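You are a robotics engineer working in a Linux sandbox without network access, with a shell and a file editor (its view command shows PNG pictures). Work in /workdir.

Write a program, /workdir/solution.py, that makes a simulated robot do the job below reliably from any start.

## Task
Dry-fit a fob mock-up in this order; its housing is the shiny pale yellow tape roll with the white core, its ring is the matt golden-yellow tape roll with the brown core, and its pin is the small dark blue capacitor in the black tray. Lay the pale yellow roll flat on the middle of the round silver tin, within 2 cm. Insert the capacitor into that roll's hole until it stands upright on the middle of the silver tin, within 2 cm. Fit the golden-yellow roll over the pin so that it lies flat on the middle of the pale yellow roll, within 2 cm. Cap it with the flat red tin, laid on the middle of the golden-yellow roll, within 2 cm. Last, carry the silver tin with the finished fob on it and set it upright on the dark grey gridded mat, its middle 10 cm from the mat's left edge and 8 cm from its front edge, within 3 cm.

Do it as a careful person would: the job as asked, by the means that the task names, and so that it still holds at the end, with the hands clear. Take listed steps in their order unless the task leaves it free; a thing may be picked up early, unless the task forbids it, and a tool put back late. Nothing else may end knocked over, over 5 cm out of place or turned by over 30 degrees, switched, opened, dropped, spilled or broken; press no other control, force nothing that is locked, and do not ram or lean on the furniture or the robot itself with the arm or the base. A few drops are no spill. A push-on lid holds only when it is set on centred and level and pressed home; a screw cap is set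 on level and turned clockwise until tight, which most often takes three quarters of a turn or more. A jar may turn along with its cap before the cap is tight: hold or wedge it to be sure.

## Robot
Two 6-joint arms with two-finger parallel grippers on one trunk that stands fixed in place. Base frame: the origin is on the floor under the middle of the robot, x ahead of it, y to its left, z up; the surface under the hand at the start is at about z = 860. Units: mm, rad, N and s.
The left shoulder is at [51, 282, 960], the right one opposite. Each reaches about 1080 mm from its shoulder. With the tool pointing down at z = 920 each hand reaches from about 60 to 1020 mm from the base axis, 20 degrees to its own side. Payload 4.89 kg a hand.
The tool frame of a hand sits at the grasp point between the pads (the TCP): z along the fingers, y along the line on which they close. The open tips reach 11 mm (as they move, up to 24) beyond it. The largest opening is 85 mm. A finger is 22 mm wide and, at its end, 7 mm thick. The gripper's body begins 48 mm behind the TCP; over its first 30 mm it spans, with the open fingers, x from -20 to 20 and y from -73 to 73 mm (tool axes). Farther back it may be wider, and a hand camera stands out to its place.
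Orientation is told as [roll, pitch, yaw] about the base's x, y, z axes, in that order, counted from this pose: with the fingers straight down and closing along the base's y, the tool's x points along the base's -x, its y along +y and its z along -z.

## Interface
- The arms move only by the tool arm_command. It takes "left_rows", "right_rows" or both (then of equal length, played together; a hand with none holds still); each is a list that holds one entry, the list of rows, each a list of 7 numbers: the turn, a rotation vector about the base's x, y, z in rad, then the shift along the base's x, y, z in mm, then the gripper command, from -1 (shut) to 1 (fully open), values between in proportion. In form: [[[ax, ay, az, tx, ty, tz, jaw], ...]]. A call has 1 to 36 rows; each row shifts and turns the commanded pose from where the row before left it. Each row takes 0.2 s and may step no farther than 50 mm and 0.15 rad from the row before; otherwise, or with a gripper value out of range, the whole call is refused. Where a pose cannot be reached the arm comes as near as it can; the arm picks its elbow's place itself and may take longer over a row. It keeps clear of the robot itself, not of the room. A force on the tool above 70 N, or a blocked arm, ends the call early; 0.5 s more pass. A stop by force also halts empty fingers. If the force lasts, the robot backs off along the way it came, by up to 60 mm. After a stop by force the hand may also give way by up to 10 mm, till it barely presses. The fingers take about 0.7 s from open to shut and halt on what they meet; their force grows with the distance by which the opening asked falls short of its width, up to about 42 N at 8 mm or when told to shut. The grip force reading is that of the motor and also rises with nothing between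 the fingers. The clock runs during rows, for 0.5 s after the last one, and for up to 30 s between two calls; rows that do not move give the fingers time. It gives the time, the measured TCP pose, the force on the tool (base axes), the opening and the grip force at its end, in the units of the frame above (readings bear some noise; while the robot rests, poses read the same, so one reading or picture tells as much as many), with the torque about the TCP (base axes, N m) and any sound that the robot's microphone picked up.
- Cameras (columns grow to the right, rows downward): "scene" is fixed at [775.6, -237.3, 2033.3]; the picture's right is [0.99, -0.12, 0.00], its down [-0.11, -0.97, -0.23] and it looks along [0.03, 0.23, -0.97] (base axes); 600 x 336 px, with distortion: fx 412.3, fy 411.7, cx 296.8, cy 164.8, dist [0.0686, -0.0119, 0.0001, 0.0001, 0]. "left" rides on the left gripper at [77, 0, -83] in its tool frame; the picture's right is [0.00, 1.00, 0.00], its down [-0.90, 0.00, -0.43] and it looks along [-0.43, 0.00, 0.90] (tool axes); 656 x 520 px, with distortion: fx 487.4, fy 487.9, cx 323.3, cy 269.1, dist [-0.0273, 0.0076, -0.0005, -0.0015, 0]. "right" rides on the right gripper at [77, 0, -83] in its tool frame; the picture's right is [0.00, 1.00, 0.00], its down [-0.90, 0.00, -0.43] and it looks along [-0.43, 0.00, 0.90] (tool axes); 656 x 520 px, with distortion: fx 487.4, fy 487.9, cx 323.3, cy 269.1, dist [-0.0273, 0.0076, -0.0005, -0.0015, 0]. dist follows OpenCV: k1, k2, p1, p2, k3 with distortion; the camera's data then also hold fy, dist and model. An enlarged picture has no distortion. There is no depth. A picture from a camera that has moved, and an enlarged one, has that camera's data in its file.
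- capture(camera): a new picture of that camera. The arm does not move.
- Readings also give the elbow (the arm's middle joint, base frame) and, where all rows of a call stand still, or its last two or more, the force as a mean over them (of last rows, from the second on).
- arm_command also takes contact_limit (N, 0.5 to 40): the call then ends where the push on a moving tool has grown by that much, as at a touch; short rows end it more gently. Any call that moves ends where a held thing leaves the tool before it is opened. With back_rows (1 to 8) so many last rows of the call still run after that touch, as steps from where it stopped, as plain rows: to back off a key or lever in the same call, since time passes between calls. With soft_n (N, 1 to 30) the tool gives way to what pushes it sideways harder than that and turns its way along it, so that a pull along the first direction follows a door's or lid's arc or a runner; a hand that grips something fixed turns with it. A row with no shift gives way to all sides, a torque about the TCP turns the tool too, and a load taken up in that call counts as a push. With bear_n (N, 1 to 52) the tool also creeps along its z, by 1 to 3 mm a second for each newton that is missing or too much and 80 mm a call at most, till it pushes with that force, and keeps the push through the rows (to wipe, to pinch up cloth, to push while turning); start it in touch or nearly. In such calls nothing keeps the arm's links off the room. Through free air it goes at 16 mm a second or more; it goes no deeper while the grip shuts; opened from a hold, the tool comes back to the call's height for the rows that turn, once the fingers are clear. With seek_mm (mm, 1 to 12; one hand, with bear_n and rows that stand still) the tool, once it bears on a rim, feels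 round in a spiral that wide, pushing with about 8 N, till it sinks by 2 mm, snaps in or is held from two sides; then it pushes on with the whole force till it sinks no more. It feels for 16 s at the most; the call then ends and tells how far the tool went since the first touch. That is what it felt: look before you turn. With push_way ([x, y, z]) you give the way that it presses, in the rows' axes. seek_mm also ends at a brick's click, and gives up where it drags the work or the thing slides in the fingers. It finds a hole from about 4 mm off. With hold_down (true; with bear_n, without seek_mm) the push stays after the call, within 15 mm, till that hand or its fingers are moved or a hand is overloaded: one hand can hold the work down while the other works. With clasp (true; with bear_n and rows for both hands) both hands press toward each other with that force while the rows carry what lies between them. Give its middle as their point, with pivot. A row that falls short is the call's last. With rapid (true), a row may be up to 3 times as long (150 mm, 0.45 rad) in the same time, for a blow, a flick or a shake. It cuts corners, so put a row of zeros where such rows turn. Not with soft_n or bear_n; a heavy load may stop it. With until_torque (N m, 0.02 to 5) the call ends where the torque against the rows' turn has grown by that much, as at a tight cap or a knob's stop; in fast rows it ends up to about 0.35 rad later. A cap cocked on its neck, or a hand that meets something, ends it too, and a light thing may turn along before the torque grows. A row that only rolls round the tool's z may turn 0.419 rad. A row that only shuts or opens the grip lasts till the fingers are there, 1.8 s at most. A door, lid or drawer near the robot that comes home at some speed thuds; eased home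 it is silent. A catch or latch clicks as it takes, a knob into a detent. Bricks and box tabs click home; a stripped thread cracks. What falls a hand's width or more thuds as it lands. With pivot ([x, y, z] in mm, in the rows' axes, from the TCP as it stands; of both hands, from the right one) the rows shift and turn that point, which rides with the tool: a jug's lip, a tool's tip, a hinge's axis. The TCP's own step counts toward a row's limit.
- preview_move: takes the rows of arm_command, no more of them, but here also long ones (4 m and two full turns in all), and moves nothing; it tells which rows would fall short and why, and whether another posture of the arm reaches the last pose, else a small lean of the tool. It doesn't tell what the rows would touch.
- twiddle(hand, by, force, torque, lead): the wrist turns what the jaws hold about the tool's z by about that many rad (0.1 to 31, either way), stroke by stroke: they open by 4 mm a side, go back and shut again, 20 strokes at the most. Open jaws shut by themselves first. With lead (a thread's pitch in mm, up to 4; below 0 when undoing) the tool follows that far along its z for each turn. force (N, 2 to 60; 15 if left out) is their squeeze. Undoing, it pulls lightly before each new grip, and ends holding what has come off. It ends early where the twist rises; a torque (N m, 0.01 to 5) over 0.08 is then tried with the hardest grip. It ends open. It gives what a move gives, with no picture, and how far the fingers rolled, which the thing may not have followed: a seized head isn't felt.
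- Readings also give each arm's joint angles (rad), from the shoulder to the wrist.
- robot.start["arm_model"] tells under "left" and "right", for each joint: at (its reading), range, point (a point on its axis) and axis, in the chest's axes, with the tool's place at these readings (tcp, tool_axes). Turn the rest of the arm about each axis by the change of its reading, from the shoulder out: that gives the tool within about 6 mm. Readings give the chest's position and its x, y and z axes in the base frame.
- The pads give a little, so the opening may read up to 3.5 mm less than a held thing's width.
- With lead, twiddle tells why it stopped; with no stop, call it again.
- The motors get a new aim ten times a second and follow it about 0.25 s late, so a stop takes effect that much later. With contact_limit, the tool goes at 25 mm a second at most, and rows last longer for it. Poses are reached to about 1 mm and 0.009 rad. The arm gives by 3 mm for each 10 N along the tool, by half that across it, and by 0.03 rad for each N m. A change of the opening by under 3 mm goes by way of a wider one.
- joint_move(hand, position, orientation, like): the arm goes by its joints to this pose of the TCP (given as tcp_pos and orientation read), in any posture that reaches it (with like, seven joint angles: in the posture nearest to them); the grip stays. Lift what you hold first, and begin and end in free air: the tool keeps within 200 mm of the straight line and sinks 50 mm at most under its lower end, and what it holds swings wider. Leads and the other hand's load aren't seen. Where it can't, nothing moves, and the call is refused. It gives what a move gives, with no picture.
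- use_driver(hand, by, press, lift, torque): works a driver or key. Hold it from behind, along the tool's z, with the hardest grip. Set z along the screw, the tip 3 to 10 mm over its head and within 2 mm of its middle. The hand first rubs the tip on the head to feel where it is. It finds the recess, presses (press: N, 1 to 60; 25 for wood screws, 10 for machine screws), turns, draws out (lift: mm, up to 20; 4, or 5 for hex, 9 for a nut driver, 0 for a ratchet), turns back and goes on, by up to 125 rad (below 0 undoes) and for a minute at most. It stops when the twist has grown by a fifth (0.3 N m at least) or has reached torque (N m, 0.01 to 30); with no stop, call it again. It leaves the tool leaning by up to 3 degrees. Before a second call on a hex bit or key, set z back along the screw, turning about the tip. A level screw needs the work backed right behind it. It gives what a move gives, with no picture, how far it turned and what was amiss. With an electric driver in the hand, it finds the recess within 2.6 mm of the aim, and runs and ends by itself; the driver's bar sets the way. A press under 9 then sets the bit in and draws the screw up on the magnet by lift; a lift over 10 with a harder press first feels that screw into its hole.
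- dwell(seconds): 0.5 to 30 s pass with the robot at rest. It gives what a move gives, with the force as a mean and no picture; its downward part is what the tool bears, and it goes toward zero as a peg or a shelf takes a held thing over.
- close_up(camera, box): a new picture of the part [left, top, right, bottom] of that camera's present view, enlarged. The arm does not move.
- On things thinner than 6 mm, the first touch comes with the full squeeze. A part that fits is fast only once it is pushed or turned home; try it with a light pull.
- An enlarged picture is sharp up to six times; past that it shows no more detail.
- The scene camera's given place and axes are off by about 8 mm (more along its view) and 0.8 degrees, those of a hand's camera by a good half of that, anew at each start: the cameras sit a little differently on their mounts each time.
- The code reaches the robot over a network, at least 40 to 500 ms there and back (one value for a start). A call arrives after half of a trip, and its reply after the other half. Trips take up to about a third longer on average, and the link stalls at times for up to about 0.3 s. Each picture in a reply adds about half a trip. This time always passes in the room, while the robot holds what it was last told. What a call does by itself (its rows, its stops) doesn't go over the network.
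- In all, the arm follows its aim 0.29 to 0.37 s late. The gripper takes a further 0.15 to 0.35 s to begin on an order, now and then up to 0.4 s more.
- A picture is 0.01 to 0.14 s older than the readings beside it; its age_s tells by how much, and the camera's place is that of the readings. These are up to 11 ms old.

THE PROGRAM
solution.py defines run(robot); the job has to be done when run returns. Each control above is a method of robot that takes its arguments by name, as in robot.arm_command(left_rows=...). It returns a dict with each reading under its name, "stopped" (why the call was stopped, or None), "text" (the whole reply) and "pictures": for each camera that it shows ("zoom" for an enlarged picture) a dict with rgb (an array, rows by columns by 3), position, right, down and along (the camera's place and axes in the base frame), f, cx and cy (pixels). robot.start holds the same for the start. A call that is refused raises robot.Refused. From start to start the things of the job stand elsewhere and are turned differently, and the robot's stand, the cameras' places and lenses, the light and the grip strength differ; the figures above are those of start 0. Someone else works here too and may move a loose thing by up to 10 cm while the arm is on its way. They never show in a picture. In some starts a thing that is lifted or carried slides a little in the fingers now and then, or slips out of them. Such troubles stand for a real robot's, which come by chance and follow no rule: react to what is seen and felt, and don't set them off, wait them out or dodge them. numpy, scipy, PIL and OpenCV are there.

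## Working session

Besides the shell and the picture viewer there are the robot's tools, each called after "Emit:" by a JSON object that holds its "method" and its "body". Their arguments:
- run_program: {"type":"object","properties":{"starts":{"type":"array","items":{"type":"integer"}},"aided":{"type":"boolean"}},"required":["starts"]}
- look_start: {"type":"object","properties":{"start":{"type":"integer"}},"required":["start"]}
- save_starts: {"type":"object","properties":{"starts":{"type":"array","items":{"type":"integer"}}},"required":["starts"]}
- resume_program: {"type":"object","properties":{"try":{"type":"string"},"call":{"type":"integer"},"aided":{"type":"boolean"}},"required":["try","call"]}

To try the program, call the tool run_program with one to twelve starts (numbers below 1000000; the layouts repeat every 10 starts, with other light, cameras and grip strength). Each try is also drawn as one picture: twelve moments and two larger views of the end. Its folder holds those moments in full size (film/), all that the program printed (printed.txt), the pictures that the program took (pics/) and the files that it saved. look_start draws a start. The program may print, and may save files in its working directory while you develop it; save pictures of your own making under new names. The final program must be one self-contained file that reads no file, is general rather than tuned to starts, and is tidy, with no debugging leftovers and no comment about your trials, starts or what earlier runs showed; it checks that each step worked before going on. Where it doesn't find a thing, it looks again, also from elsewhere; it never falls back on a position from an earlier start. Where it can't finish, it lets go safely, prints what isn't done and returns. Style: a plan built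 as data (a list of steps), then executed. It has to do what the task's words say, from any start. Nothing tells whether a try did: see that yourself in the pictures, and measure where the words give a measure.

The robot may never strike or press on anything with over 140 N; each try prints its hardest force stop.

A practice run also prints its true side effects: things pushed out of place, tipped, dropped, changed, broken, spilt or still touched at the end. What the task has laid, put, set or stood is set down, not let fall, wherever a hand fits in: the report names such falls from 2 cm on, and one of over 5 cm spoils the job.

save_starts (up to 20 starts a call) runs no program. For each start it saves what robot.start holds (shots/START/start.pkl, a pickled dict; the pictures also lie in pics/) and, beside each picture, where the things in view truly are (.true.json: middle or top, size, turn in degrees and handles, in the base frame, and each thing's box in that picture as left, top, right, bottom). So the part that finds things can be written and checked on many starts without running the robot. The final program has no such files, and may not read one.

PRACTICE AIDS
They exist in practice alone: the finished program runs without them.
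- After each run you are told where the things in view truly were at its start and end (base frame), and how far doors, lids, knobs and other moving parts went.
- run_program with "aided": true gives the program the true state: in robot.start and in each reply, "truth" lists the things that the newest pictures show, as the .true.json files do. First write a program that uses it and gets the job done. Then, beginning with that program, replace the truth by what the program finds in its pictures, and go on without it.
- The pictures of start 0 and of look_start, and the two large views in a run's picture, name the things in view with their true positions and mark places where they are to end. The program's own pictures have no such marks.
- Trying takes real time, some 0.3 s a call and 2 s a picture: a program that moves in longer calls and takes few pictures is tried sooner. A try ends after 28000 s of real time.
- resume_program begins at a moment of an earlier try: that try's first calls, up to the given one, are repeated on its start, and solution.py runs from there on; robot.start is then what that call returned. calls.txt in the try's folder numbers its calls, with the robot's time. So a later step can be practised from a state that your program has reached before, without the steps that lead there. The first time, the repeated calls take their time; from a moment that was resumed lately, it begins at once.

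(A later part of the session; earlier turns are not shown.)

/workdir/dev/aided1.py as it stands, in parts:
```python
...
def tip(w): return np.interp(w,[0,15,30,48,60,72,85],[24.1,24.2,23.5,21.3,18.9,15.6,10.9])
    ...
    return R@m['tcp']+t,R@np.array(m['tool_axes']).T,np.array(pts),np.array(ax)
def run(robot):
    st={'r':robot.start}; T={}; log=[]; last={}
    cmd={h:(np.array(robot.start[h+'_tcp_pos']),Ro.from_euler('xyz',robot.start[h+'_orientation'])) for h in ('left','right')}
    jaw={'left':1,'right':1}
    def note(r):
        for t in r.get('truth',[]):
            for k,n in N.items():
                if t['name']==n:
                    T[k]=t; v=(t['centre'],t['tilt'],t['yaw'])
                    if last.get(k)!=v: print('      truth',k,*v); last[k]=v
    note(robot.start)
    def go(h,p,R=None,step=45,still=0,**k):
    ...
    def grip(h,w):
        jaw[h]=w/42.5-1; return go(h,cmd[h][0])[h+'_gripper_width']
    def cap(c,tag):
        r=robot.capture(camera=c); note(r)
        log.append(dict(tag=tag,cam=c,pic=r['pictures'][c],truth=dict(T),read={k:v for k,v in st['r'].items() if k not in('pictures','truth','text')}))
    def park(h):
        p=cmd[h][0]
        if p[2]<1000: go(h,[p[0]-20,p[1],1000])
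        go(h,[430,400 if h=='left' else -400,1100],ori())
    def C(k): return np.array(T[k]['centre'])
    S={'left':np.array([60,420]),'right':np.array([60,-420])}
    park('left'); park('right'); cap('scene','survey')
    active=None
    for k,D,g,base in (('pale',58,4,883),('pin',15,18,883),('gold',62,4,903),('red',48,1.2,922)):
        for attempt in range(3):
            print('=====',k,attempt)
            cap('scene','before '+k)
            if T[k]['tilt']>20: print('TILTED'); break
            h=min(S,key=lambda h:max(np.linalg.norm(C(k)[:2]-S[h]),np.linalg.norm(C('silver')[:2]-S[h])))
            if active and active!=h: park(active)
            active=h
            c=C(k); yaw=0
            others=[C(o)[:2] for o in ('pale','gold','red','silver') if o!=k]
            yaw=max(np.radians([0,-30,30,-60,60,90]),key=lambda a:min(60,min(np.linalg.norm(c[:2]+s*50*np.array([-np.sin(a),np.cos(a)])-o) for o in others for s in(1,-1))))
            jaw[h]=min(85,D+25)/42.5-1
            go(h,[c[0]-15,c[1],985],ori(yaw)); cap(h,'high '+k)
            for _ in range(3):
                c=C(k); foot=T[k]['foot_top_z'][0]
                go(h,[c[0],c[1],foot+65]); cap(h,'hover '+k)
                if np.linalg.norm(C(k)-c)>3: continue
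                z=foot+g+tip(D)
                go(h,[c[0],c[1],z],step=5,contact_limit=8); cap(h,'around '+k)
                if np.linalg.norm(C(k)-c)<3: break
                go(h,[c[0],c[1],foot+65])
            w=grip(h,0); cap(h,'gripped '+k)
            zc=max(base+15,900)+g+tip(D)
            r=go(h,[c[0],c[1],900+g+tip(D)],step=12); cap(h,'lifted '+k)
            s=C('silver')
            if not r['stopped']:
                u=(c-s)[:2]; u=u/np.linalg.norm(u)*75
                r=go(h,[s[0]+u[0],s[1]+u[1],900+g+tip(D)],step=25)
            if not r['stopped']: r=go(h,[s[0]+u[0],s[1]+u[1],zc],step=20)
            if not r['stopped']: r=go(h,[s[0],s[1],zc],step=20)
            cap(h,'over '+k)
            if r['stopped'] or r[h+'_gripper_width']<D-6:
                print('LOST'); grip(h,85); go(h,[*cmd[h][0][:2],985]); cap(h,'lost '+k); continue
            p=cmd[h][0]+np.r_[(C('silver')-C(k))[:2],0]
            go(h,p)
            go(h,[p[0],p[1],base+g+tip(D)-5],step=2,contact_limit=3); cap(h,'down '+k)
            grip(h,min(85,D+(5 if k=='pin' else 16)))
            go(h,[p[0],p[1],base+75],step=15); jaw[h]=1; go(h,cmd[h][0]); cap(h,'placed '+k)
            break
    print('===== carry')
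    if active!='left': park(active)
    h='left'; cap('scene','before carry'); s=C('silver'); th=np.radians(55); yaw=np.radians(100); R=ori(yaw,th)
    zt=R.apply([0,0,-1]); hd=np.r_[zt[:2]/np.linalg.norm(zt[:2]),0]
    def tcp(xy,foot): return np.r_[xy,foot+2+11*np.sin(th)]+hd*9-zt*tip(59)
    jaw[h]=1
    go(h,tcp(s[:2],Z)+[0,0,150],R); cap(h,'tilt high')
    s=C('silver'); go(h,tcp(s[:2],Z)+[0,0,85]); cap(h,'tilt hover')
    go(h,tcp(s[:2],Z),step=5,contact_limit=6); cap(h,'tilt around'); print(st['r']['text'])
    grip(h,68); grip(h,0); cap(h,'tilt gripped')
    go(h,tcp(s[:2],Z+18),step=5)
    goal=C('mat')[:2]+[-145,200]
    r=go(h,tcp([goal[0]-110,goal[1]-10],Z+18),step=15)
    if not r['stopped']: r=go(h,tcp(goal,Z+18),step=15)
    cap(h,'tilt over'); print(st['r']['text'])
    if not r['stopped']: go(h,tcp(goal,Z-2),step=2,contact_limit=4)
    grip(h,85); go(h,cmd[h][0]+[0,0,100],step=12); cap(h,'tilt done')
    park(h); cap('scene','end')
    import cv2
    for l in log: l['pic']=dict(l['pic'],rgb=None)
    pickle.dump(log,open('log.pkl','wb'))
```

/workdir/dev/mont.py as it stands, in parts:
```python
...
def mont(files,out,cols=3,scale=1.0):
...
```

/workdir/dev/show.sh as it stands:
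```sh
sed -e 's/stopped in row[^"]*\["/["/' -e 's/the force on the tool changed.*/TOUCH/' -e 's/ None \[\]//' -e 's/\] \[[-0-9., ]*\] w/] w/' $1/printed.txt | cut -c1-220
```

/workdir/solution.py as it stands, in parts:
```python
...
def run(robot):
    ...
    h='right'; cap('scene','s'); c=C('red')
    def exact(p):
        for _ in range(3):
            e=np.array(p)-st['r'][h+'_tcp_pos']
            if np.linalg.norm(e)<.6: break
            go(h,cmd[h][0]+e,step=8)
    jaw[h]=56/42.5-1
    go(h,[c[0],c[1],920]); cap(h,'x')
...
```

```bash
cd /workdir; sh dev/show.sh runs/004_start1 | grep -E "=====|pop" | cut -c1-150; python3 - <<'EOF'
s=open('dev/aided1.py').read()
s=s.replace("('red',48,1.2,922)","('red',46,5,922)")
s=s.replace("zc=max(base+15,900)+g+tip(D)","zc=dict(pale=900,pin=915,gold=924,red=934)[k]+g+tip(D)")
s=s.replace("    park('left'); park('right'); cap","""    def exact(p):
        for _ in range(2):
            e=np.array(p)-st['r'][h+'_tcp_pos']
            if abs(e[2])<.5 and np.linalg.norm(e)<1.3: break
            go(h,cmd[h][0]+e,step=8)
    park('left'); park('right'); cap""")
s=s.replace("go(h,[c[0],c[1],z],step=5,contact_limit=8); cap","go(h,[c[0],c[1],z],step=5,contact_limit=8); exact([c[0],c[1],z]); cap")
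s=s.replace("w=grip(h,0); cap(h,'gripped '+k)","grip(h,D-3); w=grip(h,0)")
s=s.replace("; cap(h,'down '+k)","").replace("            cap('scene','before '+k)\n","            if attempt: cap('scene','before '+k)\n")
s=s.replace("go(h,tcp(s[:2],Z),step=5,contact_limit=6); cap(h,'tilt around'); print(st['r']['text'])","go(h,tcp(s[:2],Z),step=5,contact_limit=6); exact(tcp(s[:2],Z)); cap(h,'tilt around')")
s=s.replace("cap(h,'tilt over'); print(st['r']['text'])","cap(h,'tilt over')")
s=s.replace("def run(robot):","def run(robot):\n    import contextlib\n    with open('out.txt','w') as f, contextlib.redirect_stdout(f): run1(robot)\ndef run1(robot):")
open('solution.py','w').write(s); open('dev/aided2.py','w').write(s)
EOF
sed -i 's/printed.txt/out.txt/' dev/show.sh
```

```text
===== 4.8 (43, 0)
===== 0.4 (46, 45, 44)
===== 1.6 (46, 45, 44)
===== 2.7 (46, 45, 44)
===== 0.4 (42, 0)
===== 1.6 (42, 0)
60.4 right [ 649.9 -289.5  883. ] err [ 0.6 -0.2  1.4] w 46.6 14.1 F [-1.1, 0.2, 5.0] None ['heard: pop']
===== 2.7 (42, 0)
```

Emit:
{"method": "run_program", "body": {"starts": [0,1,2,3,4,5,6,8], "aided": true}}

```text
start 0: the program ran to its end; ended at 163 s after 117 calls; force stops 0; side effects: none; picture: runs/005_start0/film.png
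truly, at the start (base frame, mm): heat tape roll middle [757.0, 125.0, 870.0], turned -82.0 degrees; alcohol pad tin middle [713.0, 26.0, 871.0], turned -83.0 degrees; capacitor middle [720.0, 280.0, 879.0], turned -90.0 degrees; insulating tape middle [620.0, -93.0, 869.0], turned 167.0 degrees; flux tin middle [700.0, -290.0, 864.0], turned -90.0 degrees; gridded bench mat middle [1044.0, -87.0, 861.0], turned -90.0 degrees; flux tin lid middle [700.0, -290.0, 867.0], turned -90.0 degrees; antistatic tray middle [720.0, 280.0, 871.0], turned -90.0 degrees; supply lead plug middle [888.0, 250.0, 863.0], turned -90.0 degrees; antistatic brush middle [840.0, 470.0, 868.0], turned 0.0 degrees; card loader board middle [940.0, -213.0, 882.0], turned -88.0 degrees
truly, at the end (base frame, mm): alcohol pad tin middle [899.0, 114.0, 873.0], turned -81.0 degrees; insulating tape middle [899.0, 115.0, 914.0], turned 168.0 degrees; flux tin middle [899.0, 115.0, 928.0], turned -88.0 degrees; gridded bench mat middle [1044.0, -87.0, 861.0], turned -90.0 degrees; antistatic tray middle [720.0, 280.0, 871.0], turned -90.0 degrees; cleaning cloth middle [669.0, 618.0, 861.0], its own corners [[582.0, 693.0, 861.0], [594.0, 536.0, 861.0], [750.0, 545.0, 861.0], [739.0, 702.0, 861.0]], 100% lying open
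truly, parts that move: reset lever turns from 0 (shut) to 22 (open) degrees: -0 at the start, -0 to -0 on the way, -0 at the end; fan rotor turns from 0 (shut) to 360 (open) degrees: 0 at the start, 0 to 0 on the way, 0 at the end; disc hub turns from 0 (shut) to 360 (open) degrees: -0 at the start, -0 to -0 on the way, -0 at the end; fan push switch slides from 0 (shut) to 3 (open) mm: -0 at the start, -0 to -0 on the way, -0 at the end

start 1: the program ran to its end; ended at 144 s after 111 calls; force stops 0; side effects: none; picture: runs/005_start1/film.png
truly, at the start (base frame, mm): heat tape roll middle [565.0, -156.0, 870.0], turned -150.0 degrees; alcohol pad tin middle [673.0, 64.0, 871.0], turned 13.0 degrees; capacitor middle [670.0, 280.0, 879.0], turned -90.0 degrees; insulating tape middle [549.0, -54.0, 869.0], turned -105.0 degrees; flux tin middle [650.0, -290.0, 864.0], turned -90.0 degrees; gridded bench mat middle [994.0, -87.0, 861.0], turned -90.0 degrees; flux tin lid middle [650.0, -290.0, 867.0], turned -90.0 degrees; antistatic tray middle [670.0, 280.0, 871.0], turned -90.0 degrees; card adapter middle [892.0, -204.0, 909.0], turned -88.0 degrees; card loader board middle [890.0, -213.0, 882.0], turned -88.0 degrees; disc hub middle [920.0, -203.0, 919.0], turned to -0.0 degrees (shut 0.0, open 360.0); fine screwdriver middle [771.0, -526.0, 865.0], turned 92.0 degrees; printed drive tray middle [930.0, -205.0, 897.0], turned -90.0 degrees; fine screwdriver middle [788.0, -530.0, 865.0], turned 90.0 degrees; perforated steel shield middle [923.0, -190.0, 871.0], turned -90.0 degrees; fine screwdriver middle [805.0, -534.0, 865.0], turned 88.0 degrees
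truly, at the end (base frame, mm): heat tape roll middle [850.0, 111.0, 895.0], turned -150.0 degrees; alcohol pad tin middle [851.0, 112.0, 873.0], turned 13.0 degrees; insulating tape middle [851.0, 111.0, 914.0], turned -105.0 degrees; flux tin middle [850.0, 112.0, 928.0], turned -90.0 degrees; gridded bench mat middle [994.0, -87.0, 861.0], turned -90.0 degrees; antistatic tray middle [670.0, 280.0, 871.0], turned -90.0 degrees; cleaning cloth middle [619.0, 618.0, 861.0], its own corners [[532.0, 693.0, 861.0], [544.0, 536.0, 861.0], [700.0, 545.0, 861.0], [689.0, 702.0, 861.0]], 100% lying open; antistatic brush middle [790.0, 470.0, 868.0], turned 0.0 degrees; fine screwdriver middle [771.0, -526.0, 865.0], turned 92.0 degrees
truly, parts that move: disc hub turns from 0 (shut) to 360 (open) degrees: -0 at the start, -0 to -0 on the way, -0 at the end; fan rotor turns from 0 (shut) to 360 (open) degrees: 0 at the start, 0 to 0 on the way, 0 at the end; reset lever turns from 0 (shut) to 22 (open) degrees: -0 at the start, -0 to -0 on the way, -0 at the end; fan push switch slides from 0 (shut) to 3 (open) mm: -0 at the start, -0 to -0 on the way, -0 at the end

start 2: the program ran to its end; ended at 152 s after 113 calls; force stops 0; side effects: none; picture: runs/005_start2/film.png
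truly, at the start (base frame, mm): heat tape roll middle [727.0, -10.0, 870.0], turned 179.0 degrees; alcohol pad tin middle [720.0, 83.0, 871.0], turned -140.0 degrees; capacitor middle [770.0, 280.0, 879.0], turned -90.0 degrees; insulating tape middle [707.0, -210.0, 869.0], turned -22.0 degrees; flux tin middle [750.0, -290.0, 864.0], turned -90.0 degrees; gridded bench mat middle [1094.0, -87.0, 861.0], turned -90.0 degrees; flux tin lid middle [750.0, -290.0, 867.0], turned -90.0 degrees; antistatic tray middle [770.0, 280.0, 871.0], turned -90.0 degrees
truly, at the end (base frame, mm): heat tape roll middle [948.0, 111.0, 895.0], turned 180.0 degrees; alcohol pad tin middle [948.0, 111.0, 873.0], turned -139.0 degrees; insulating tape middle [950.0, 112.0, 914.0], turned -21.0 degrees; flux tin middle [948.0, 111.0, 928.0], turned -89.0 degrees; gridded bench mat middle [1094.0, -87.0, 861.0], turned -90.0 degrees; antistatic tray middle [770.0, 280.0, 871.0], turned -90.0 degrees; cleaning cloth middle [719.0, 618.0, 861.0], its own corners [[632.0, 693.0, 861.0], [644.0, 536.0, 861.0], [800.0, 545.0, 861.0], [789.0, 702.0, 861.0]], 100% lying open
truly, parts that move: fan rotor turns from 0 (shut) to 360 (open) degrees: 0 at the start, 0 to 0 on the way, 0 at the end; disc hub turns from 0 (shut) to 360 (open) degrees: -0 at the start, -0 to -0 on the way, -0 at the end; voltage dial turns from 0 (shut) to 240 (open) degrees: 0 at the start, 0 to 0 on the way, 0 at the end; reset lever turns from 0 (shut) to 22 (open) degrees: -0 at the start, -0 to -0 on the way, -0 at the end; fan push switch slides from 0 (shut) to 3 (open) mm: -0 at the start, -0 to -0 on the way, -0 at the end

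start 3: the program ran to its end; ended at 162 s after 115 calls; force stops 0; side effects: none; picture: runs/005_start3/film.png
truly, at the start (base frame, mm): heat tape roll middle [592.0, 90.0, 870.0], turned 63.0 degrees; alcohol pad tin middle [726.0, -16.0, 871.0], turned 90.0 degrees; capacitor middle [720.0, 230.0, 879.0], turned -90.0 degrees; insulating tape middle [697.0, -438.0, 869.0], turned 117.0 degrees; flux tin middle [700.0, -340.0, 864.0], turned -90.0 degrees; gridded bench mat middle [1044.0, -137.0, 861.0], turned -90.0 degrees; antistatic tray middle [720.0, 230.0, 871.0], turned -90.0 degrees; flux tin lid middle [700.0, -340.0, 867.0], turned -90.0 degrees; supply lead plug middle [888.0, 200.0, 863.0], turned -90.0 degrees; antistatic brush middle [840.0, 420.0, 868.0], turned 0.0 degrees
truly, at the end (base frame, mm): heat tape roll middle [902.0, 65.0, 895.0], turned 68.0 degrees; alcohol pad tin middle [902.0, 66.0, 873.0], turned 94.0 degrees; insulating tape middle [903.0, 65.0, 914.0], turned 119.0 degrees; flux tin middle [903.0, 66.0, 928.0], turned -88.0 degrees; gridded bench mat middle [1044.0, -137.0, 861.0], turned -90.0 degrees; cleaning cloth middle [668.0, 568.0, 861.0], its own corners [[582.0, 643.0, 861.0], [594.0, 486.0, 861.0], [750.0, 495.0, 861.0], [739.0, 652.0, 861.0]], 100% lying open; antistatic tray middle [720.0, 230.0, 871.0], turned -90.0 degrees
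truly, parts that move: fan rotor turns from 0 (shut) to 360 (open) degrees: 0 at the start, 0 to 0 on the way, 0 at the end; disc hub turns from 0 (shut) to 360 (open) degrees: -0 at the start, -0 to -0 on the way, -0 at the end; voltage dial turns from 0 (shut) to 240 (open) degrees: 0 at the start, 0 to 0 on the way, 0 at the end; reset lever turns from 0 (shut) to 22 (open) degrees: -0 at the start, -0 to -0 on the way, -0 at the end; fan push switch slides from 0 (shut) to 3 (open) mm: -0 at the start, -0 to -0 on the way, -0 at the end

start 4: the program ran to its end; ended at 190 s after 116 calls; force stops 0; side effects: none; picture: runs/005_start4/film.png
truly, at the start (base frame, mm): heat tape roll middle [732.0, -265.0, 870.0], turned 156.0 degrees; alcohol pad tin middle [724.0, 29.0, 871.0], turned 129.0 degrees; capacitor middle [720.0, 230.0, 879.0], turned -90.0 degrees; insulating tape middle [608.0, -140.0, 869.0], turned 16.0 degrees; flux tin middle [700.0, -340.0, 864.0], turned -90.0 degrees; gridded bench mat middle [1044.0, -137.0, 861.0], turned -90.0 degrees; flux tin lid middle [700.0, -340.0, 867.0], turned -90.0 degrees; antistatic tray middle [720.0, 230.0, 871.0], turned -90.0 degrees; supply lead plug middle [888.0, 200.0, 863.0], turned -90.0 degrees
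truly, at the end (base frame, mm): alcohol pad tin middle [898.0, 60.0, 873.0], turned 128.0 degrees; insulating tape middle [897.0, 61.0, 914.0], turned 15.0 degrees; flux tin middle [899.0, 60.0, 928.0], turned -90.0 degrees; gridded bench mat middle [1044.0, -137.0, 861.0], turned -90.0 degrees; cleaning cloth middle [668.0, 568.0, 861.0], its own corners [[582.0, 643.0, 861.0], [594.0, 486.0, 861.0], [750.0, 495.0, 861.0], [739.0, 652.0, 861.0]], 100% lying open; antistatic tray middle [720.0, 230.0, 871.0], turned -90.0 degrees
truly, parts that move: disc hub turns from 0 (shut) to 360 (open) degrees: -0 at the start, -0 to -0 on the way, -0 at the end; voltage dial turns from 0 (shut) to 240 (open) degrees: 0 at the start, 0 to 0 on the way, 0 at the end; reset lever turns from 0 (shut) to 22 (open) degrees: -0 at the start, -0 to -0 on the way, -0 at the end; fan push switch slides from 0 (shut) to 3 (open) mm: -0 at the start, -0 to -0 on the way, -0 at the end

start 5: the program ran to its end; ended at 175 s after 114 calls; force stops 0; side effects: none; picture: runs/005_start5/film.png
truly, at the start (base frame, mm): heat tape roll middle [543.0, -35.0, 870.0], turned -180.0 degrees; alcohol pad tin middle [649.0, 109.0, 871.0], turned -119.0 degrees; capacitor middle [670.0, 330.0, 879.0], turned -90.0 degrees; insulating tape middle [645.0, -364.0, 869.0], turned 56.0 degrees; flux tin middle [650.0, -240.0, 864.0], turned -90.0 degrees; gridded bench mat middle [994.0, -37.0, 861.0], turned -90.0 degrees; antistatic tray middle [670.0, 330.0, 871.0], turned -90.0 degrees; flux tin lid middle [650.0, -240.0, 867.0], turned -90.0 degrees; supply lead plug middle [838.0, 300.0, 863.0], turned -90.0 degrees; antistatic brush middle [790.0, 520.0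, 868.0], turned 0.0 degrees; supply lead middle [917.0, 399.0, 863.0]; white lead plug middle [974.0, 245.0, 865.0], turned -177.0 degrees; four-port controller board middle [876.0, -24.0, 882.0], turned -90.0 degrees; blue audio board middle [835.0, 582.0, 865.0], turned -98.0 degrees; fine screwdriver middle [771.0, -476.0, 865.0], turned 92.0 degrees
truly, at the end (base frame, mm): alcohol pad tin middle [850.0, 161.0, 873.0], turned -119.0 degrees; insulating tape middle [850.0, 161.0, 914.0], turned 54.0 degrees; flux tin middle [849.0, 162.0, 928.0], turned -90.0 degrees; gridded bench mat middle [994.0, -37.0, 861.0], turned -90.0 degrees; antistatic tray middle [670.0, 330.0, 871.0], turned -90.0 degrees; cleaning cloth middle [619.0, 668.0, 861.0], its own corners [[532.0, 743.0, 861.0], [544.0, 586.0, 861.0], [700.0, 595.0, 861.0], [689.0, 752.0, 861.0]], 100% lying open; fine screwdriver middle [771.0, -476.0, 865.0], turned 92.0 degrees; fine screwdriver middle [788.0, -480.0, 865.0], turned 90.0 degrees; antistatic brush middle [790.0, 520.0, 868.0], turned 0.0 degrees
truly, parts that move: disc hub turns from 0 (shut) to 360 (open) degrees: -0 at the start, -0 to -0 on the way, -0 at the end; fan rotor turns from 0 (shut) to 360 (open) degrees: 0 at the start, 0 to 0 on the way, 0 at the end; reset lever turns from 0 (shut) to 22 (open) degrees: -0 at the start, -0 to -0 on the way, -0 at the end; fan push switch slides from 0 (shut) to 3 (open) mm: -0 at the start, -0 to -0 on the way, -0 at the end

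start 6: the program ran to its end; ended at 148 s after 113 calls; force stops 0; side effects: none; picture: runs/005_start6/film.png
truly, at the start (base frame, mm): heat tape roll middle [773.0, -190.0, 870.0], turned -74.0 degrees; alcohol pad tin middle [715.0, 77.0, 871.0], turned -136.0 degrees; capacitor middle [720.0, 280.0, 879.0], turned -90.0 degrees; insulating tape middle [584.0, -204.0, 869.0], turned -129.0 degrees; flux tin middle [700.0, -290.0, 864.0], turned -90.0 degrees; gridded bench mat middle [1044.0, -87.0, 861.0], turned -90.0 degrees; flux tin lid middle [700.0, -290.0, 867.0], turned -90.0 degrees; fine screwdriver middle [821.0, -526.0, 865.0], turned 92.0 degrees; fine screwdriver middle [838.0, -530.0, 865.0], turned 90.0 degrees; fine screwdriver middle [855.0, -534.0, 865.0], turned 88.0 degrees; solder reel middle [892.0, -555.0, 873.0], turned -90.0 degrees; green test board middle [935.0, -485.0, 865.0], turned -86.0 degrees; antistatic tray middle [720.0, 280.0, 871.0], turned -90.0 degrees; card loader board middle [940.0, -213.0, 882.0], turned -88.0 degrees; disc hub middle [970.0, -203.0, 919.0], turned to -0.0 degrees (shut 0.0, open 360.0); memory card middle [1007.0, -495.0, 879.0], turned -90.0 degrees
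truly, at the end (base frame, mm): alcohol pad tin middle [901.0, 113.0, 873.0], turned -135.0 degrees; insulating tape middle [901.0, 112.0, 914.0], turned -128.0 degrees; flux tin middle [901.0, 113.0, 928.0], turned -89.0 degrees; gridded bench mat middle [1044.0, -87.0, 861.0], turned -90.0 degrees; antistatic tray middle [720.0, 280.0, 871.0], turned -90.0 degrees
truly, parts that move: disc hub turns from 0 (shut) to 360 (open) degrees: -0 at the start, -0 to -0 on the way, -0 at the end; reset lever turns from 0 (shut) to 22 (open) degrees: -0 at the start, -0 to -0 on the way, -0 at the end; fan rotor turns from 0 (shut) to 360 (open) degrees: 0 at the start, 0 to 0 on the way, 0 at the end; fan push switch slides from 0 (shut) to 3 (open) mm: -0 at the start, -0 to -0 on the way, -0 at the end

start 8: the program ran to its end; ended at 150 s after 112 calls; force stops 1, the hardest at 77 N; side effects: source card tipped; writer was pushed out of place; mailer was pushed out of place; picture: runs/005_start8/film.png
truly, at the start (base frame, mm): heat tape roll middle [562.0, -305.0, 870.0], turned -14.0 degrees; alcohol pad tin middle [647.0, -102.0, 871.0], turned 109.0 degrees; capacitor middle [670.0, 230.0, 879.0], turned -90.0 degrees; insulating tape middle [662.0, -441.0, 869.0], turned -103.0 degrees; flux tin middle [650.0, -340.0, 864.0], turned -90.0 degrees; gridded bench mat middle [994.0, -137.0, 861.0], turned -90.0 degrees; flux tin lid middle [650.0, -340.0, 867.0], turned -90.0 degrees; antistatic tray middle [670.0, 230.0, 871.0], turned -90.0 degrees; card loader board middle [890.0, -263.0, 882.0], turned -88.0 degrees; disc hub middle [920.0, -253.0, 919.0], turned to -0.0 degrees (shut 0.0, open 360.0); fine screwdriver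 middle [771.0, -576.0, 865.0], turned 92.0 degrees; four-port controller board middle [876.0, -124.0, 882.0], turned -90.0 degrees; fine screwdriver middle [788.0, -580.0, 865.0], turned 90.0 degrees; printed drive tray middle [930.0, -255.0, 897.0], turned -90.0 degrees; fine screwdriver middle [805.0, -584.0, 865.0], turned 88.0 degrees; perforated steel shield middle [923.0, -240.0, 871.0], turned -90.0 degrees
truly, at the end (base frame, mm): heat tape roll middle [808.0, 48.0, 893.0], turned -8.0 degrees; alcohol pad tin middle [793.0, 57.0, 871.0], turned 113.0 degrees; capacitor middle [881.0, 55.0, 870.0], turned -81.0 degrees; insulating tape middle [817.0, 43.0, 912.0], turned -101.0 degrees; flux tin middle [660.0, -156.0, 864.0], turned -97.0 degrees; gridded bench mat middle [1036.0, -144.0, 861.0], turned -94.0 degrees; antistatic tray middle [670.0, 230.0, 871.0], turned -90.0 degrees; flux tin lid middle [660.0, -156.0, 867.0], turned -97.0 degrees; antistatic brush middle [790.0, 420.0, 868.0], turned 0.0 degrees
truly, parts that move: disc hub turns from 0 (shut) to 360 (open) degrees: -0 at the start, -0 to -0 on the way, -0 at the end; fan rotor turns from 0 (shut) to 360 (open) degrees: 0 at the start, 0 to 0.1 on the way, 0.1 at the end; voltage dial turns from 0 (shut) to 240 (open) degrees: 0 at the start, 0 to 0 on the way, 0 at the end; reset lever turns from 0 (shut) to 22 (open) degrees: -0 at the start, -0 to -0 on the way, -0 at the end; fan push switch slides from 0 (shut) to 3 (open) mm: -0 at the start, -0 to -0 on the way, -0 at the end
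```

```bash
cd /workdir; for s in 0 1 2 3 4 5 6 8; do echo == $s; sh dev/show.sh runs/005_start$s | grep -E "heard|LOST|TILT|stopped" | grep -v TOUCH; done; sh dev/show.sh runs/005_start8 | sed -n '/===== carry/,$p' | sed 's/  */ /g'; sh dev/show.sh runs/005_start0 | sed -n '/===== carry/,$p' | grep -v truth| sed 's/  */ /g';  sh dev/show.sh runs/005_start0 | sed -n '/===== pin/,/===== gold/p' | tail -12; grep -h -B1 -A1 "above\|blocked" runs/005_start8/out.txt | cut -c1-600
```

```text
== 0
== 1
== 2
== 3
== 4
== 5
== 6
== 8
139.9 left [847.8  69.5 900. ] err [-34.7 -11.6  23.4] w 58.1 38.4 F [-5.9, -0.8, 5.7] stopped in row 8 (left hand): the force on the tool passed its limit at 77 N (the readings are from after the stop); the commanded po
===== carry
113.8 right [ 627. -103. 1000.] err [-0.2 -0.1 -1.3] w 85.1 0.0 F [-0.1, -0.6, -0.7]
116.3 right [ 430. -400. 1100.] err [-0.4 0. -1.4] w 85.1 0.1 F [0.1, 0.0, -0.2]
120.9 left [ 645.8 -95.5 1032. ] err [-1.5 0.1 1. ] w 84.9 0.1 F [-1.0, 0.2, -0.2]
123.1 left [645.8 -95.5 967. ] err [-1.5 -1.5 0. ] w 84.9 0.0 F [0.3, -0.3, 0.4]
127.4 left [645.8 -95.5 882. ] err [-0.1 -1.1 -0.4] w 84.9 0.0 F [0.0, 0.5, 0.1]
129.2 left [645.8 -95.5 882. ] err [-0. -1. -0.5] w 68.2 0.1 F [0.1, 0.4, 0.7]
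131.3 left [645.8 -95.5 882. ] err [ 0.1 -0.9 -0.3] w 59.6 44.0 F [0.0, 0.1, 0.6]
 truth pale [648.0, -105.0, 893.0] 0 -15.0
 truth gold [646.0, -102.0, 912.0] 0 -103.0
 truth red [647.0, -104.0, 926.0] 0 -90.0
 truth lid [647.0, -104.0, 929.0] 0 -90.0
134.3 left [645.8 -95.5 900. ] err [ 1. -1. 1.1] w 59.0 43.0 F [0.4, 0.4, 0.0]
 truth pale [648.0, -106.0, 893.0] 0 -17.0
 truth silver [648.0, -103.0, 871.0] 0 106.0
 truth gold [649.0, -108.0, 920.0] 14 -106.0
 truth red [660.0, -156.0, 864.0] 0 -97.0
 truth lid [660.0, -156.0, 867.0] 0 -97.0
137.7 left [737.8 59.5 900. ] err [ 0.4 -1.8 1.2] w 59.0 42.9 F [-3.2, -4.1, 5.6]
 truth pale [740.0, 48.0, 893.0] 0 -18.0
 truth silver [739.0, 51.0, 871.0] 0 106.0
 truth gold [741.0, 46.0, 920.0] 14 -106.0
139.9 left [847.8 69.5 900. ] err [-34.7 -11.6 23.4] w 58.1 38.4 F [-5.9, -0.8, 5.7] stopped in row 8 (left hand): the force on the tool passed its limit at 77 N (the readings are from after the stop); the commanded po
 truth pale [814.0, 48.0, 915.0] 6 -17.0
 truth silver [803.0, 55.0, 885.0] 30 110.0
 truth gold [817.0, 44.0, 940.0] 10 -107.0
 truth mat [1036.0, -144.0, 861.0] 0 -94.0
 truth pale [814.0, 48.0, 915.0] 7 -17.0
 truth silver [803.0, 55.0, 885.0] 30 109.0
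 truth pin [881.0, 55.0, 870.0] 90 -81.0
 truth gold [818.0, 44.0, 940.0] 10 -108.0
142.3 left [812.3 66.3 900. ] err [ 0.3 -7.8 23.3] w 85.1 0.2 F [-1.0, 0.6, -0.7] None ['stops so far: 1, the hardest at 77 N']
 truth pale [808.0, 48.0, 893.0] 0 -8.0
 truth silver [793.0, 57.0, 871.0] 0 113.0
 truth gold [817.0, 43.0, 912.0] 0 -101.0
144.8 left [ 812.3 66.3 1000. ] err [ 2.9 -7.2 20.3] w 85.1 0.1 F [0.7, 0.0, -0.6] None ['stops so far: 1, the hardest at 77 N']
146.0 left [ 792.3 66.3 1000. ] err [ 2.6 -6.6 20. ] w 85.1 0.1 F [0.3, -0.7, 0.5] None ['stops so far: 1, the hardest at 77 N']
149.5 left [ 430. 400. 1100.] err [ 2.9 -9.4 20.8] w 85.1 0.1 F [0.3, 0.2, 0.1] None ['stops so far: 1, the hardest at 77 N']
===== carry
125.1 right [ 693. 25. 1000.] err [-0.6 1.2 -0.5] w 85.2 0.1 F [-0.1, 0.2, 0.0]
128.6 right [ 430. -400. 1100.] err [-1.5 1.1 0.4] w 85.2 0.1 F [1.0, -0.2, 0.6]
132.5 left [ 711.8 32.5 1032. ] err [-1.2 2.6 -0.3] w 85.3 0.2 F [0.7, 0.1, 0.3]
134.0 left [711.8 32.5 967. ] err [-3. 1.8 -1.8] w 85.3 0.0 F [-0.3, -0.2, -1.2]
138.6 left [711.8 32.5 882. ] err [-0.3 2.7 -1.4] w 85.3 0.1 F [-0.3, 0.3, -0.3]
139.6 left [712.2 29.9 883.3] err [ 0. 2.4 -1.2] w 85.3 0.1 F [-0.1, -0.2, -0.7]
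141.4 left [712.2 29.9 883.3] err [ 0.1 2.6 -1.1] w 68.1 0.0 F [0.5, -0.2, 0.6]
143.8 left [712.2 29.9 883.3] err [ 0. 2.7 -0.9] w 58.8 42.0 F [0.7, 0.7, -1.0]
145.7 left [711.8 32.5 900. ] err [-0.7 2.4 -1.1] w 58.8 41.8 F [0.8, 0.1, -0.7]
148.2 left [787.8 109.5 900. ] err [-1.8 1.8 -2.3] w 58.3 40.3 F [0.3, 0.0, -1.8]
150.6 left [897.8 119.5 900. ] err [ 0.3 1.8 -2.5] w 58.3 40.5 F [-0.3, -0.4, -1.4]
153.3 left [897.8 119.5 880. ] err [-0.1 1.6 7.9] w 58.3 40.3 F [0.0, -0.4, 0.1] ["stopped in row 8 (left hand): TOUCH
155.0 left [897.8 119.5 887.9] err [-0.1 2.4 0.1] w 85.2 0.0 F [0.1, 0.2, -0.1]
157.6 left [897.8 119.5 987.9] err [-0.7 1.5 0.1] w 85.2 0.0 F [0.3, 0.5, -0.6]
159.0 left [ 877.8 119.5 1000. ] err [-0.2 2. -0.3] w 85.2 0.0 F [0.2, -0.1, 0.2]
162.6 left [ 430. 400. 1100.] err [1.4 0.2 1.3] w 85.2 0.0 F [-0.7, 0.7, 0.5]
      truth pin [715.0, 101.0, 931.0] 0 -90.0
51.8 left [713.   26.  957.2] err [ 0.4 -0.2 -0.9] w 15.0 36.0 F [-0.2, 0.0, -0.9]
      truth pin [714.0, 26.0, 930.0] 0 -90.0
53.1 left [712.   26.  957.2] err [ 0.1 -0.1  0.3] w 15.0 36.0 F [-0.5, 0.6, 0.1]
      truth pin [713.0, 26.0, 931.0] 0 -90.0
57.6 left [712.   26.  920.2] err [ 0.9 -0.1  7.1] w 15.0 35.6 F [0.2, 0.4, 0.4] ["stopped in row 19 (left hand): TOUCH
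      truth pin [713.0, 26.0, 900.0] 0 -90.0
59.0 left [712.   26.  927.3] err [ 0.9 -0.1  0.1] w 20.4 0.0 F [0.1, -0.8, -0.4]
      truth pin [713.0, 26.0, 898.0] 0 -90.0
60.5 left [712.  26. 958.] err [ 0.5  0.1 -0.1] w 20.4 0.0 F [-0.2, -0.4, 0.1]
62.4 left [712.  26. 958.] err [0.6 0.1 0. ] w 85.3 0.0 F [-0.1, -0.1, -0.7]
===== gold 0
```

View /workdir/runs/005_start8/film.png

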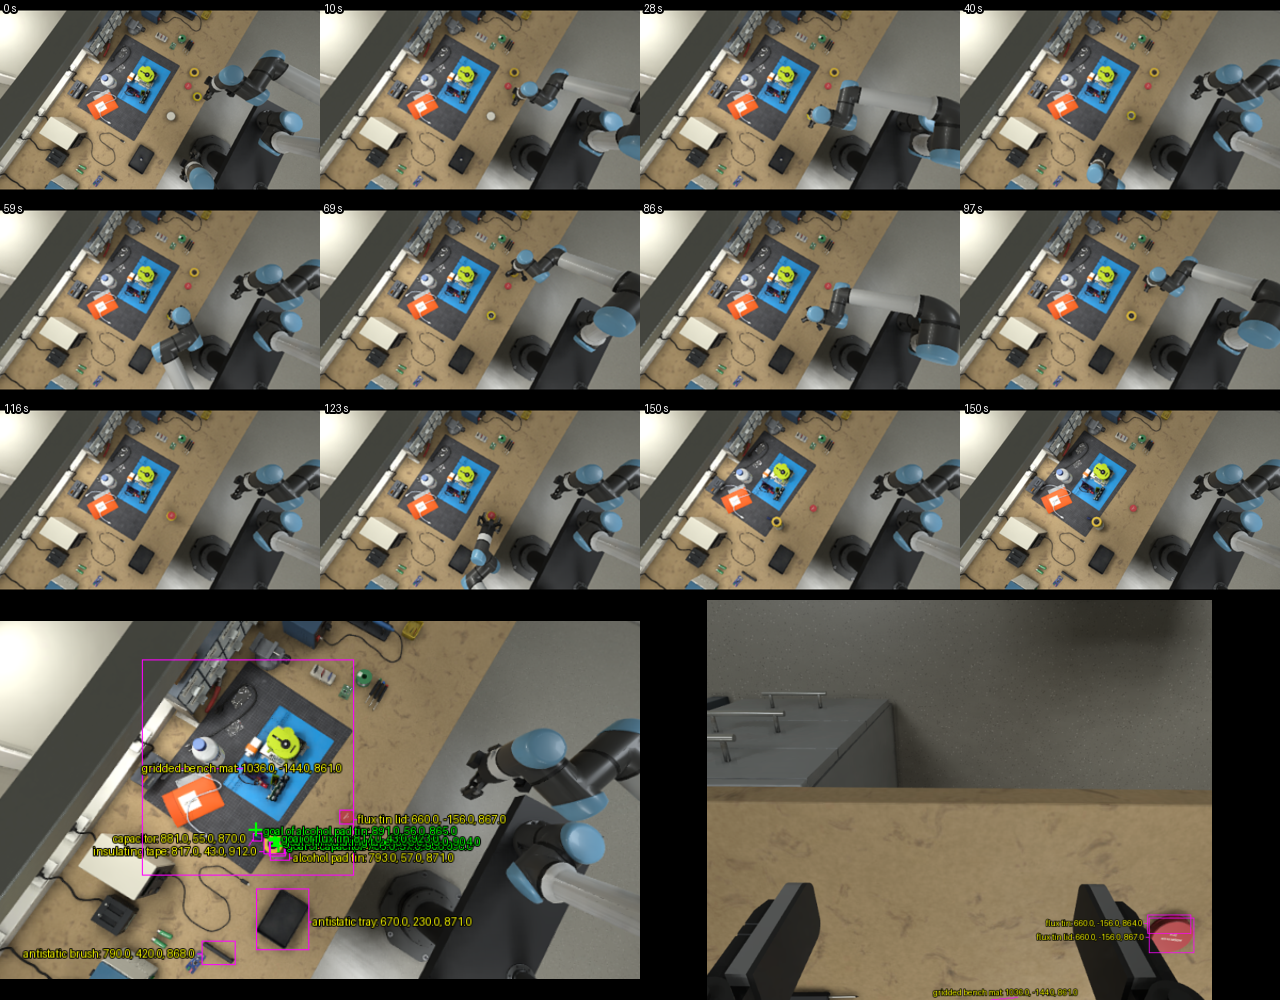

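```bash
cd /workdir; cat > dev/data.py <<'EOF'
import pickle,glob,numpy as np
from PIL import Image
def load(run):
    L=pickle.load(open(run+'/log.pkl','rb'))
    F=sorted(f for f in glob.glob(run+'/pics/*.png') if '/000_' not in f)
    assert len(L)==len(F),(len(L),len(F))
    for l,f in zip(L,F): l['file']=f
    return L
def pic(l): return dict(l['pic'],rgb=np.array(Image.open(l['file']).convert('RGB')))
EOF
python3 - <<'EOF'
import sys,glob; sys.path.insert(0,'dev')
from data import *; from mont import mont
fs=[];gs=[]
for run in sorted(glob.glob('runs/005*')):
    L=load(run); t0=L[0]['truth']; out=[]
    for l in L:
        a=l['tag'].split()
        if a[0]=='around': out.append((a[1],'moved',(np.array(l['truth'][a[1]]['centre'])-t0[a[1]]['centre']).tolist()) if l['truth'][a[1]]['centre']!=t0[a[1]]['centre'] else a[1])
        if a[0]=='over': out.append((np.round(np.array(l['truth'][a[1]]['centre'])-l['read'][l['cam']+'_tcp_pos']).tolist(),l['truth'][a[1]]['tilt'],l['read'][l['cam']+'_gripper_width']))
        if l['tag']=='tilt over': out.append((np.round(np.array(l['truth']['silver']['centre'])-l['read'][l['cam']+'_tcp_pos']).tolist(),l['truth']['silver']['tilt'],l['read'][l['cam']+'_gripper_width']))
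        if l['tag'] in('placed pin','placed gold','placed red'): fs.append(l['file'])
    print(run,out)
mont(fs,'/tmp/a.png',6,.45)
EOF
```

```text
runs/005_start0 [('pale', 'moved', [-96.0, 2.0, 0.0]), ([1.0, 0.0, -14.0], 0, 57.5), 'pin', ([1.0, 0.0, -26.0], 0, 15.0), 'gold', ([0.0, 0.0, -14.0], 0, 60.2), 'red', ([1.0, 0.0, -22.0], 0, 46.3), ([1.0, -7.0, -14.0], 2, 58.3)]
runs/005_start1 ['pale', ([0.0, 0.0, -13.0], 0, 58.4), 'pin', ([0.0, 0.0, -26.0], 1, 15.4), 'gold', ([-0.0, 0.0, -13.0], 0, 59.9), 'red', ([-1.0, 0.0, -24.0], 0, 46.4), ([2.0, -6.0, -10.0], 0, 60.2)]
runs/005_start2 ['pale', ([0.0, 0.0, -13.0], 0, 58.2), 'pin', ([1.0, 0.0, -27.0], 1, 15.5), 'gold', ([0.0, -0.0, -14.0], 0, 61.3), 'red', ([-1.0, 0.0, -23.0], 0, 46.5), ([1.0, -6.0, -10.0], 0, 59.6)]
runs/005_start3 ['pale', ([1.0, 0.0, -14.0], 0, 57.9), 'pin', ([-1.0, 0.0, -27.0], 0, 15.2), 'gold', ([-0.0, 0.0, -14.0], 0, 61.8), 'red', ([-0.0, 0.0, -22.0], 0, 46.3), ([1.0, -6.0, -12.0], 0, 59.6)]
runs/005_start4 ['pale', ([1.0, 1.0, -13.0], 0, 57.6), 'pin', ([0.0, 0.0, -26.0], 0, 15.0), 'gold', ([-0.0, -1.0, -13.0], 0, 59.9), 'red', ([1.0, 0.0, -23.0], 0, 46.5), ([1.0, -7.0, -11.0], 0, 58.5)]
runs/005_start5 ['pale', ([1.0, -1.0, -14.0], 0, 58.0), 'pin', ([0.0, 0.0, -27.0], 1, 15.1), ('gold', 'moved', [57.0, 4.0, 0.0]), ([0.0, -0.0, -14.0], 0, 61.2), 'red', ([0.0, -0.0, -23.0], 0, 46.4), ([2.0, -7.0, -11.0], 0, 60.0)]
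runs/005_start6 ['pale', ([-0.0, -0.0, -13.0], 0, 56.0), 'pin', ([-1.0, 0.0, -26.0], 1, 15.1), 'gold', ([1.0, 0.0, -13.0], 0, 61.3), 'red', ([-0.0, 1.0, -23.0], 0, 46.3), ([1.0, -7.0, -10.0], 0, 59.1)]
runs/005_start8 ['pale', ([-1.0, 0.0, -18.0], 1, 55.8), 'pin', ([0.0, 0.0, -26.0], 0, 15.8), 'gold', ([-0.0, 0.0, -14.0], 0, 60.3), 'red', ([0.0, -0.0, -22.0], 0, 46.6), ([-10.0, -3.0, -38.0], 30, 58.1)]
```

View /tmp/a.png

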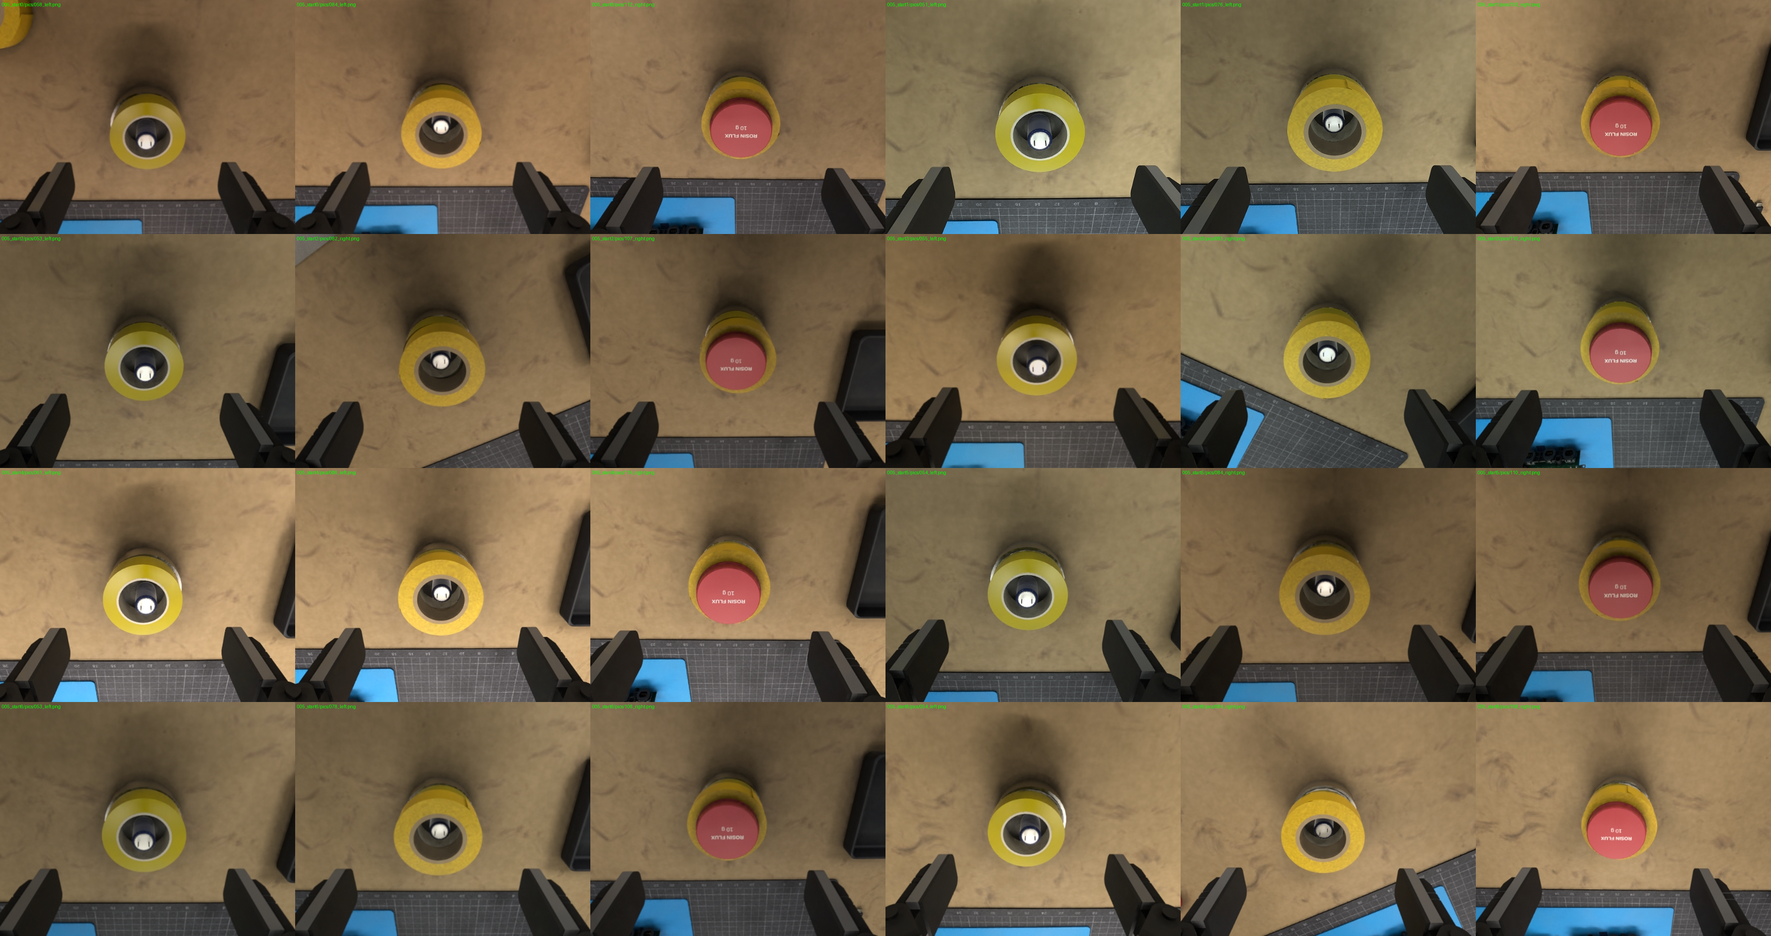

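```bash
cd /workdir; S(){ sh dev/show.sh runs/005_start$1 | sed 's/  */ /g'; }; S 0 | sed -n '/===== pale/,+7p'; S 5 | sed -n '/===== gold/,+9p';  S 8 | sed -n '/===== pale/,+16p' | tail -12; S 0 | sed -n '/===== carry/,$p' | grep -E "silver|pale|left" | sed -n '6,18p'; awk '$1>=92' runs/005_start8/calls.txt | head -14 | tr '\n' ';'
```

```text
===== pale 0
7.0 left [742. 125. 985.] err [-0.8 0.4 0.2] w 85.0 0.1 F [0.8, 0.1, 0.2]
8.6 left [757. 125. 925.] err [0. 1.2 0.9] w 85.0 0.1 F [-0.7, 0.2, -0.4]
 truth pale [692.0, 126.0, 870.0] 0 -81.0
 truth pale [678.0, 127.0, 870.0] 0 -81.0
10.3 left [678. 127. 925.] err [0.5 0.4 0.4] w 85.0 0.0 F [0.1, -0.6, 0.2]
 truth pale [661.0, 127.0, 870.0] 0 -82.0
11.6 left [661. 127. 925.] err [0.9 0.5 0.1] w 85.0 0.0 F [-0.6, -0.2, 0.0]
===== gold 0
65.7 left [ 630. 109. 1000.] err [-0.6 -0.4 -1.2] w 85.1 0.1 F [0.6, 0.2, 0.2]
68.5 left [ 430. 400. 1100.] err [-0.7 -0.9 0.2] w 85.1 0.1 F [0.5, 0.4, 1.5]
70.6 right [ 630. -364. 985.] err [ 0. 0.1 -1.3] w 85.3 0.0 F [0.5, 0.6, -0.2]
72.5 right [ 645. -364. 925.] err [-0.8 1. -1.3] w 85.3 0.0 F [-0.8, 0.1, 0.2]
 truth gold [696.0, -360.0, 869.0] 0 55.0
 truth gold [702.0, -360.0, 869.0] 0 54.0
74.3 right [ 702. -360. 925.] err [-0.2 0.9 -1.5] w 85.3 0.1 F [0.6, 0.0, -0.2]
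77.5 right [ 702. -360. 882.4] err [ 0.3 0.3 -0.8] w 85.3 0.0 F [0.4, -0.4, 0.4]
78.7 right [ 701.7 -360.3 883.1] err [ 0. -0.3 -0.5] w 85.3 0.1 F [0.1, -0.1, -0.1]
13.1 right [ 562. -305. 883.3] err [ 0.8 0.5 -0.2] w 55.8 40.5 F [0.6, 0.5, 0.6]
14.6 right [ 562. -305. 923.3] err [0.9 0.2 0.2] w 55.8 39.9 F [-0.2, 0.4, -0.3]
 truth pale [562.0, -305.0, 905.0] 1 -15.0
16.8 right [ 618. -171.2 923.3] err [-0.7 1.4 1.4] w 55.8 40.0 F [-0.4, -0.1, 0.6]
 truth pale [616.0, -170.0, 907.0] 1 -15.0
17.7 right [ 618. -171.2 923.3] err [-0.7 1. 1.6] w 55.8 40.0 F [0.2, -0.2, -0.2]
19.2 right [ 647. -102. 923.3] err [-0.7 3. -0.2] w 55.8 40.0 F [0.0, 0.3, -0.5]
 truth pale [645.0, -99.0, 905.0] 1 -15.0
20.4 right [ 649. -105. 923.3] err [-1.5 1.8 -0.1] w 55.8 40.3 F [0.3, -0.1, -1.0]
 truth pale [647.0, -103.0, 905.0] 1 -15.0
22.7 right [ 649. -105. 901.3] err [ 0.1 0.1 10.2] w 55.8 40.0 F [-0.6, 0.3, -0.5] ["stopped in row 8 (right hand): TOUCH
 truth pale [648.0, -105.0, 893.0] 1 -15.0
143.8 left [712.2 29.9 883.3] err [ 0. 2.7 -0.9] w 58.8 42.0 F [0.7, 0.7, -1.0]
 truth silver [713.0, 26.0, 871.0] 0 -82.0
145.7 left [711.8 32.5 900. ] err [-0.7 2.4 -1.1] w 58.8 41.8 F [0.8, 0.1, -0.7]
 truth pale [712.0, 29.0, 909.0] 0 -81.0
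 truth silver [712.0, 28.0, 888.0] 0 -82.0
148.2 left [787.8 109.5 900. ] err [-1.8 1.8 -2.3] w 58.3 40.3 F [0.3, 0.0, -1.8]
 truth pale [787.0, 107.0, 906.0] 2 -79.0
 truth silver [787.0, 105.0, 884.0] 2 -80.0
150.6 left [897.8 119.5 900. ] err [ 0.3 1.8 -2.5] w 58.3 40.5 F [-0.3, -0.4, -1.4]
 truth pale [899.0, 116.0, 906.0] 2 -79.0
 truth silver [899.0, 114.0, 884.0] 2 -81.0
 truth silver [899.0, 114.0, 884.0] 2 -80.0
153.3 left [897.8 119.5 880. ] err [-0.1 1.6 7.9] w 58.3 40.3 F [0.0, -0.4, 0.1] ["stopped in row 8 (left hand): TOUCH
92 116.3 s arm_command;93 116.5 s capture;94 120.9 s arm_command;95 121.0 s capture;96 123.1 s arm_command;97 123.2 s capture;98 127.4 s arm_command;99 127.6 s capture;100 129.2 s arm_command;101 131.3 s arm_command;102 131.5 s capture;103 134.3 s arm_command;104 137.7 s arm_command;105 139.9 s arm_command;
```

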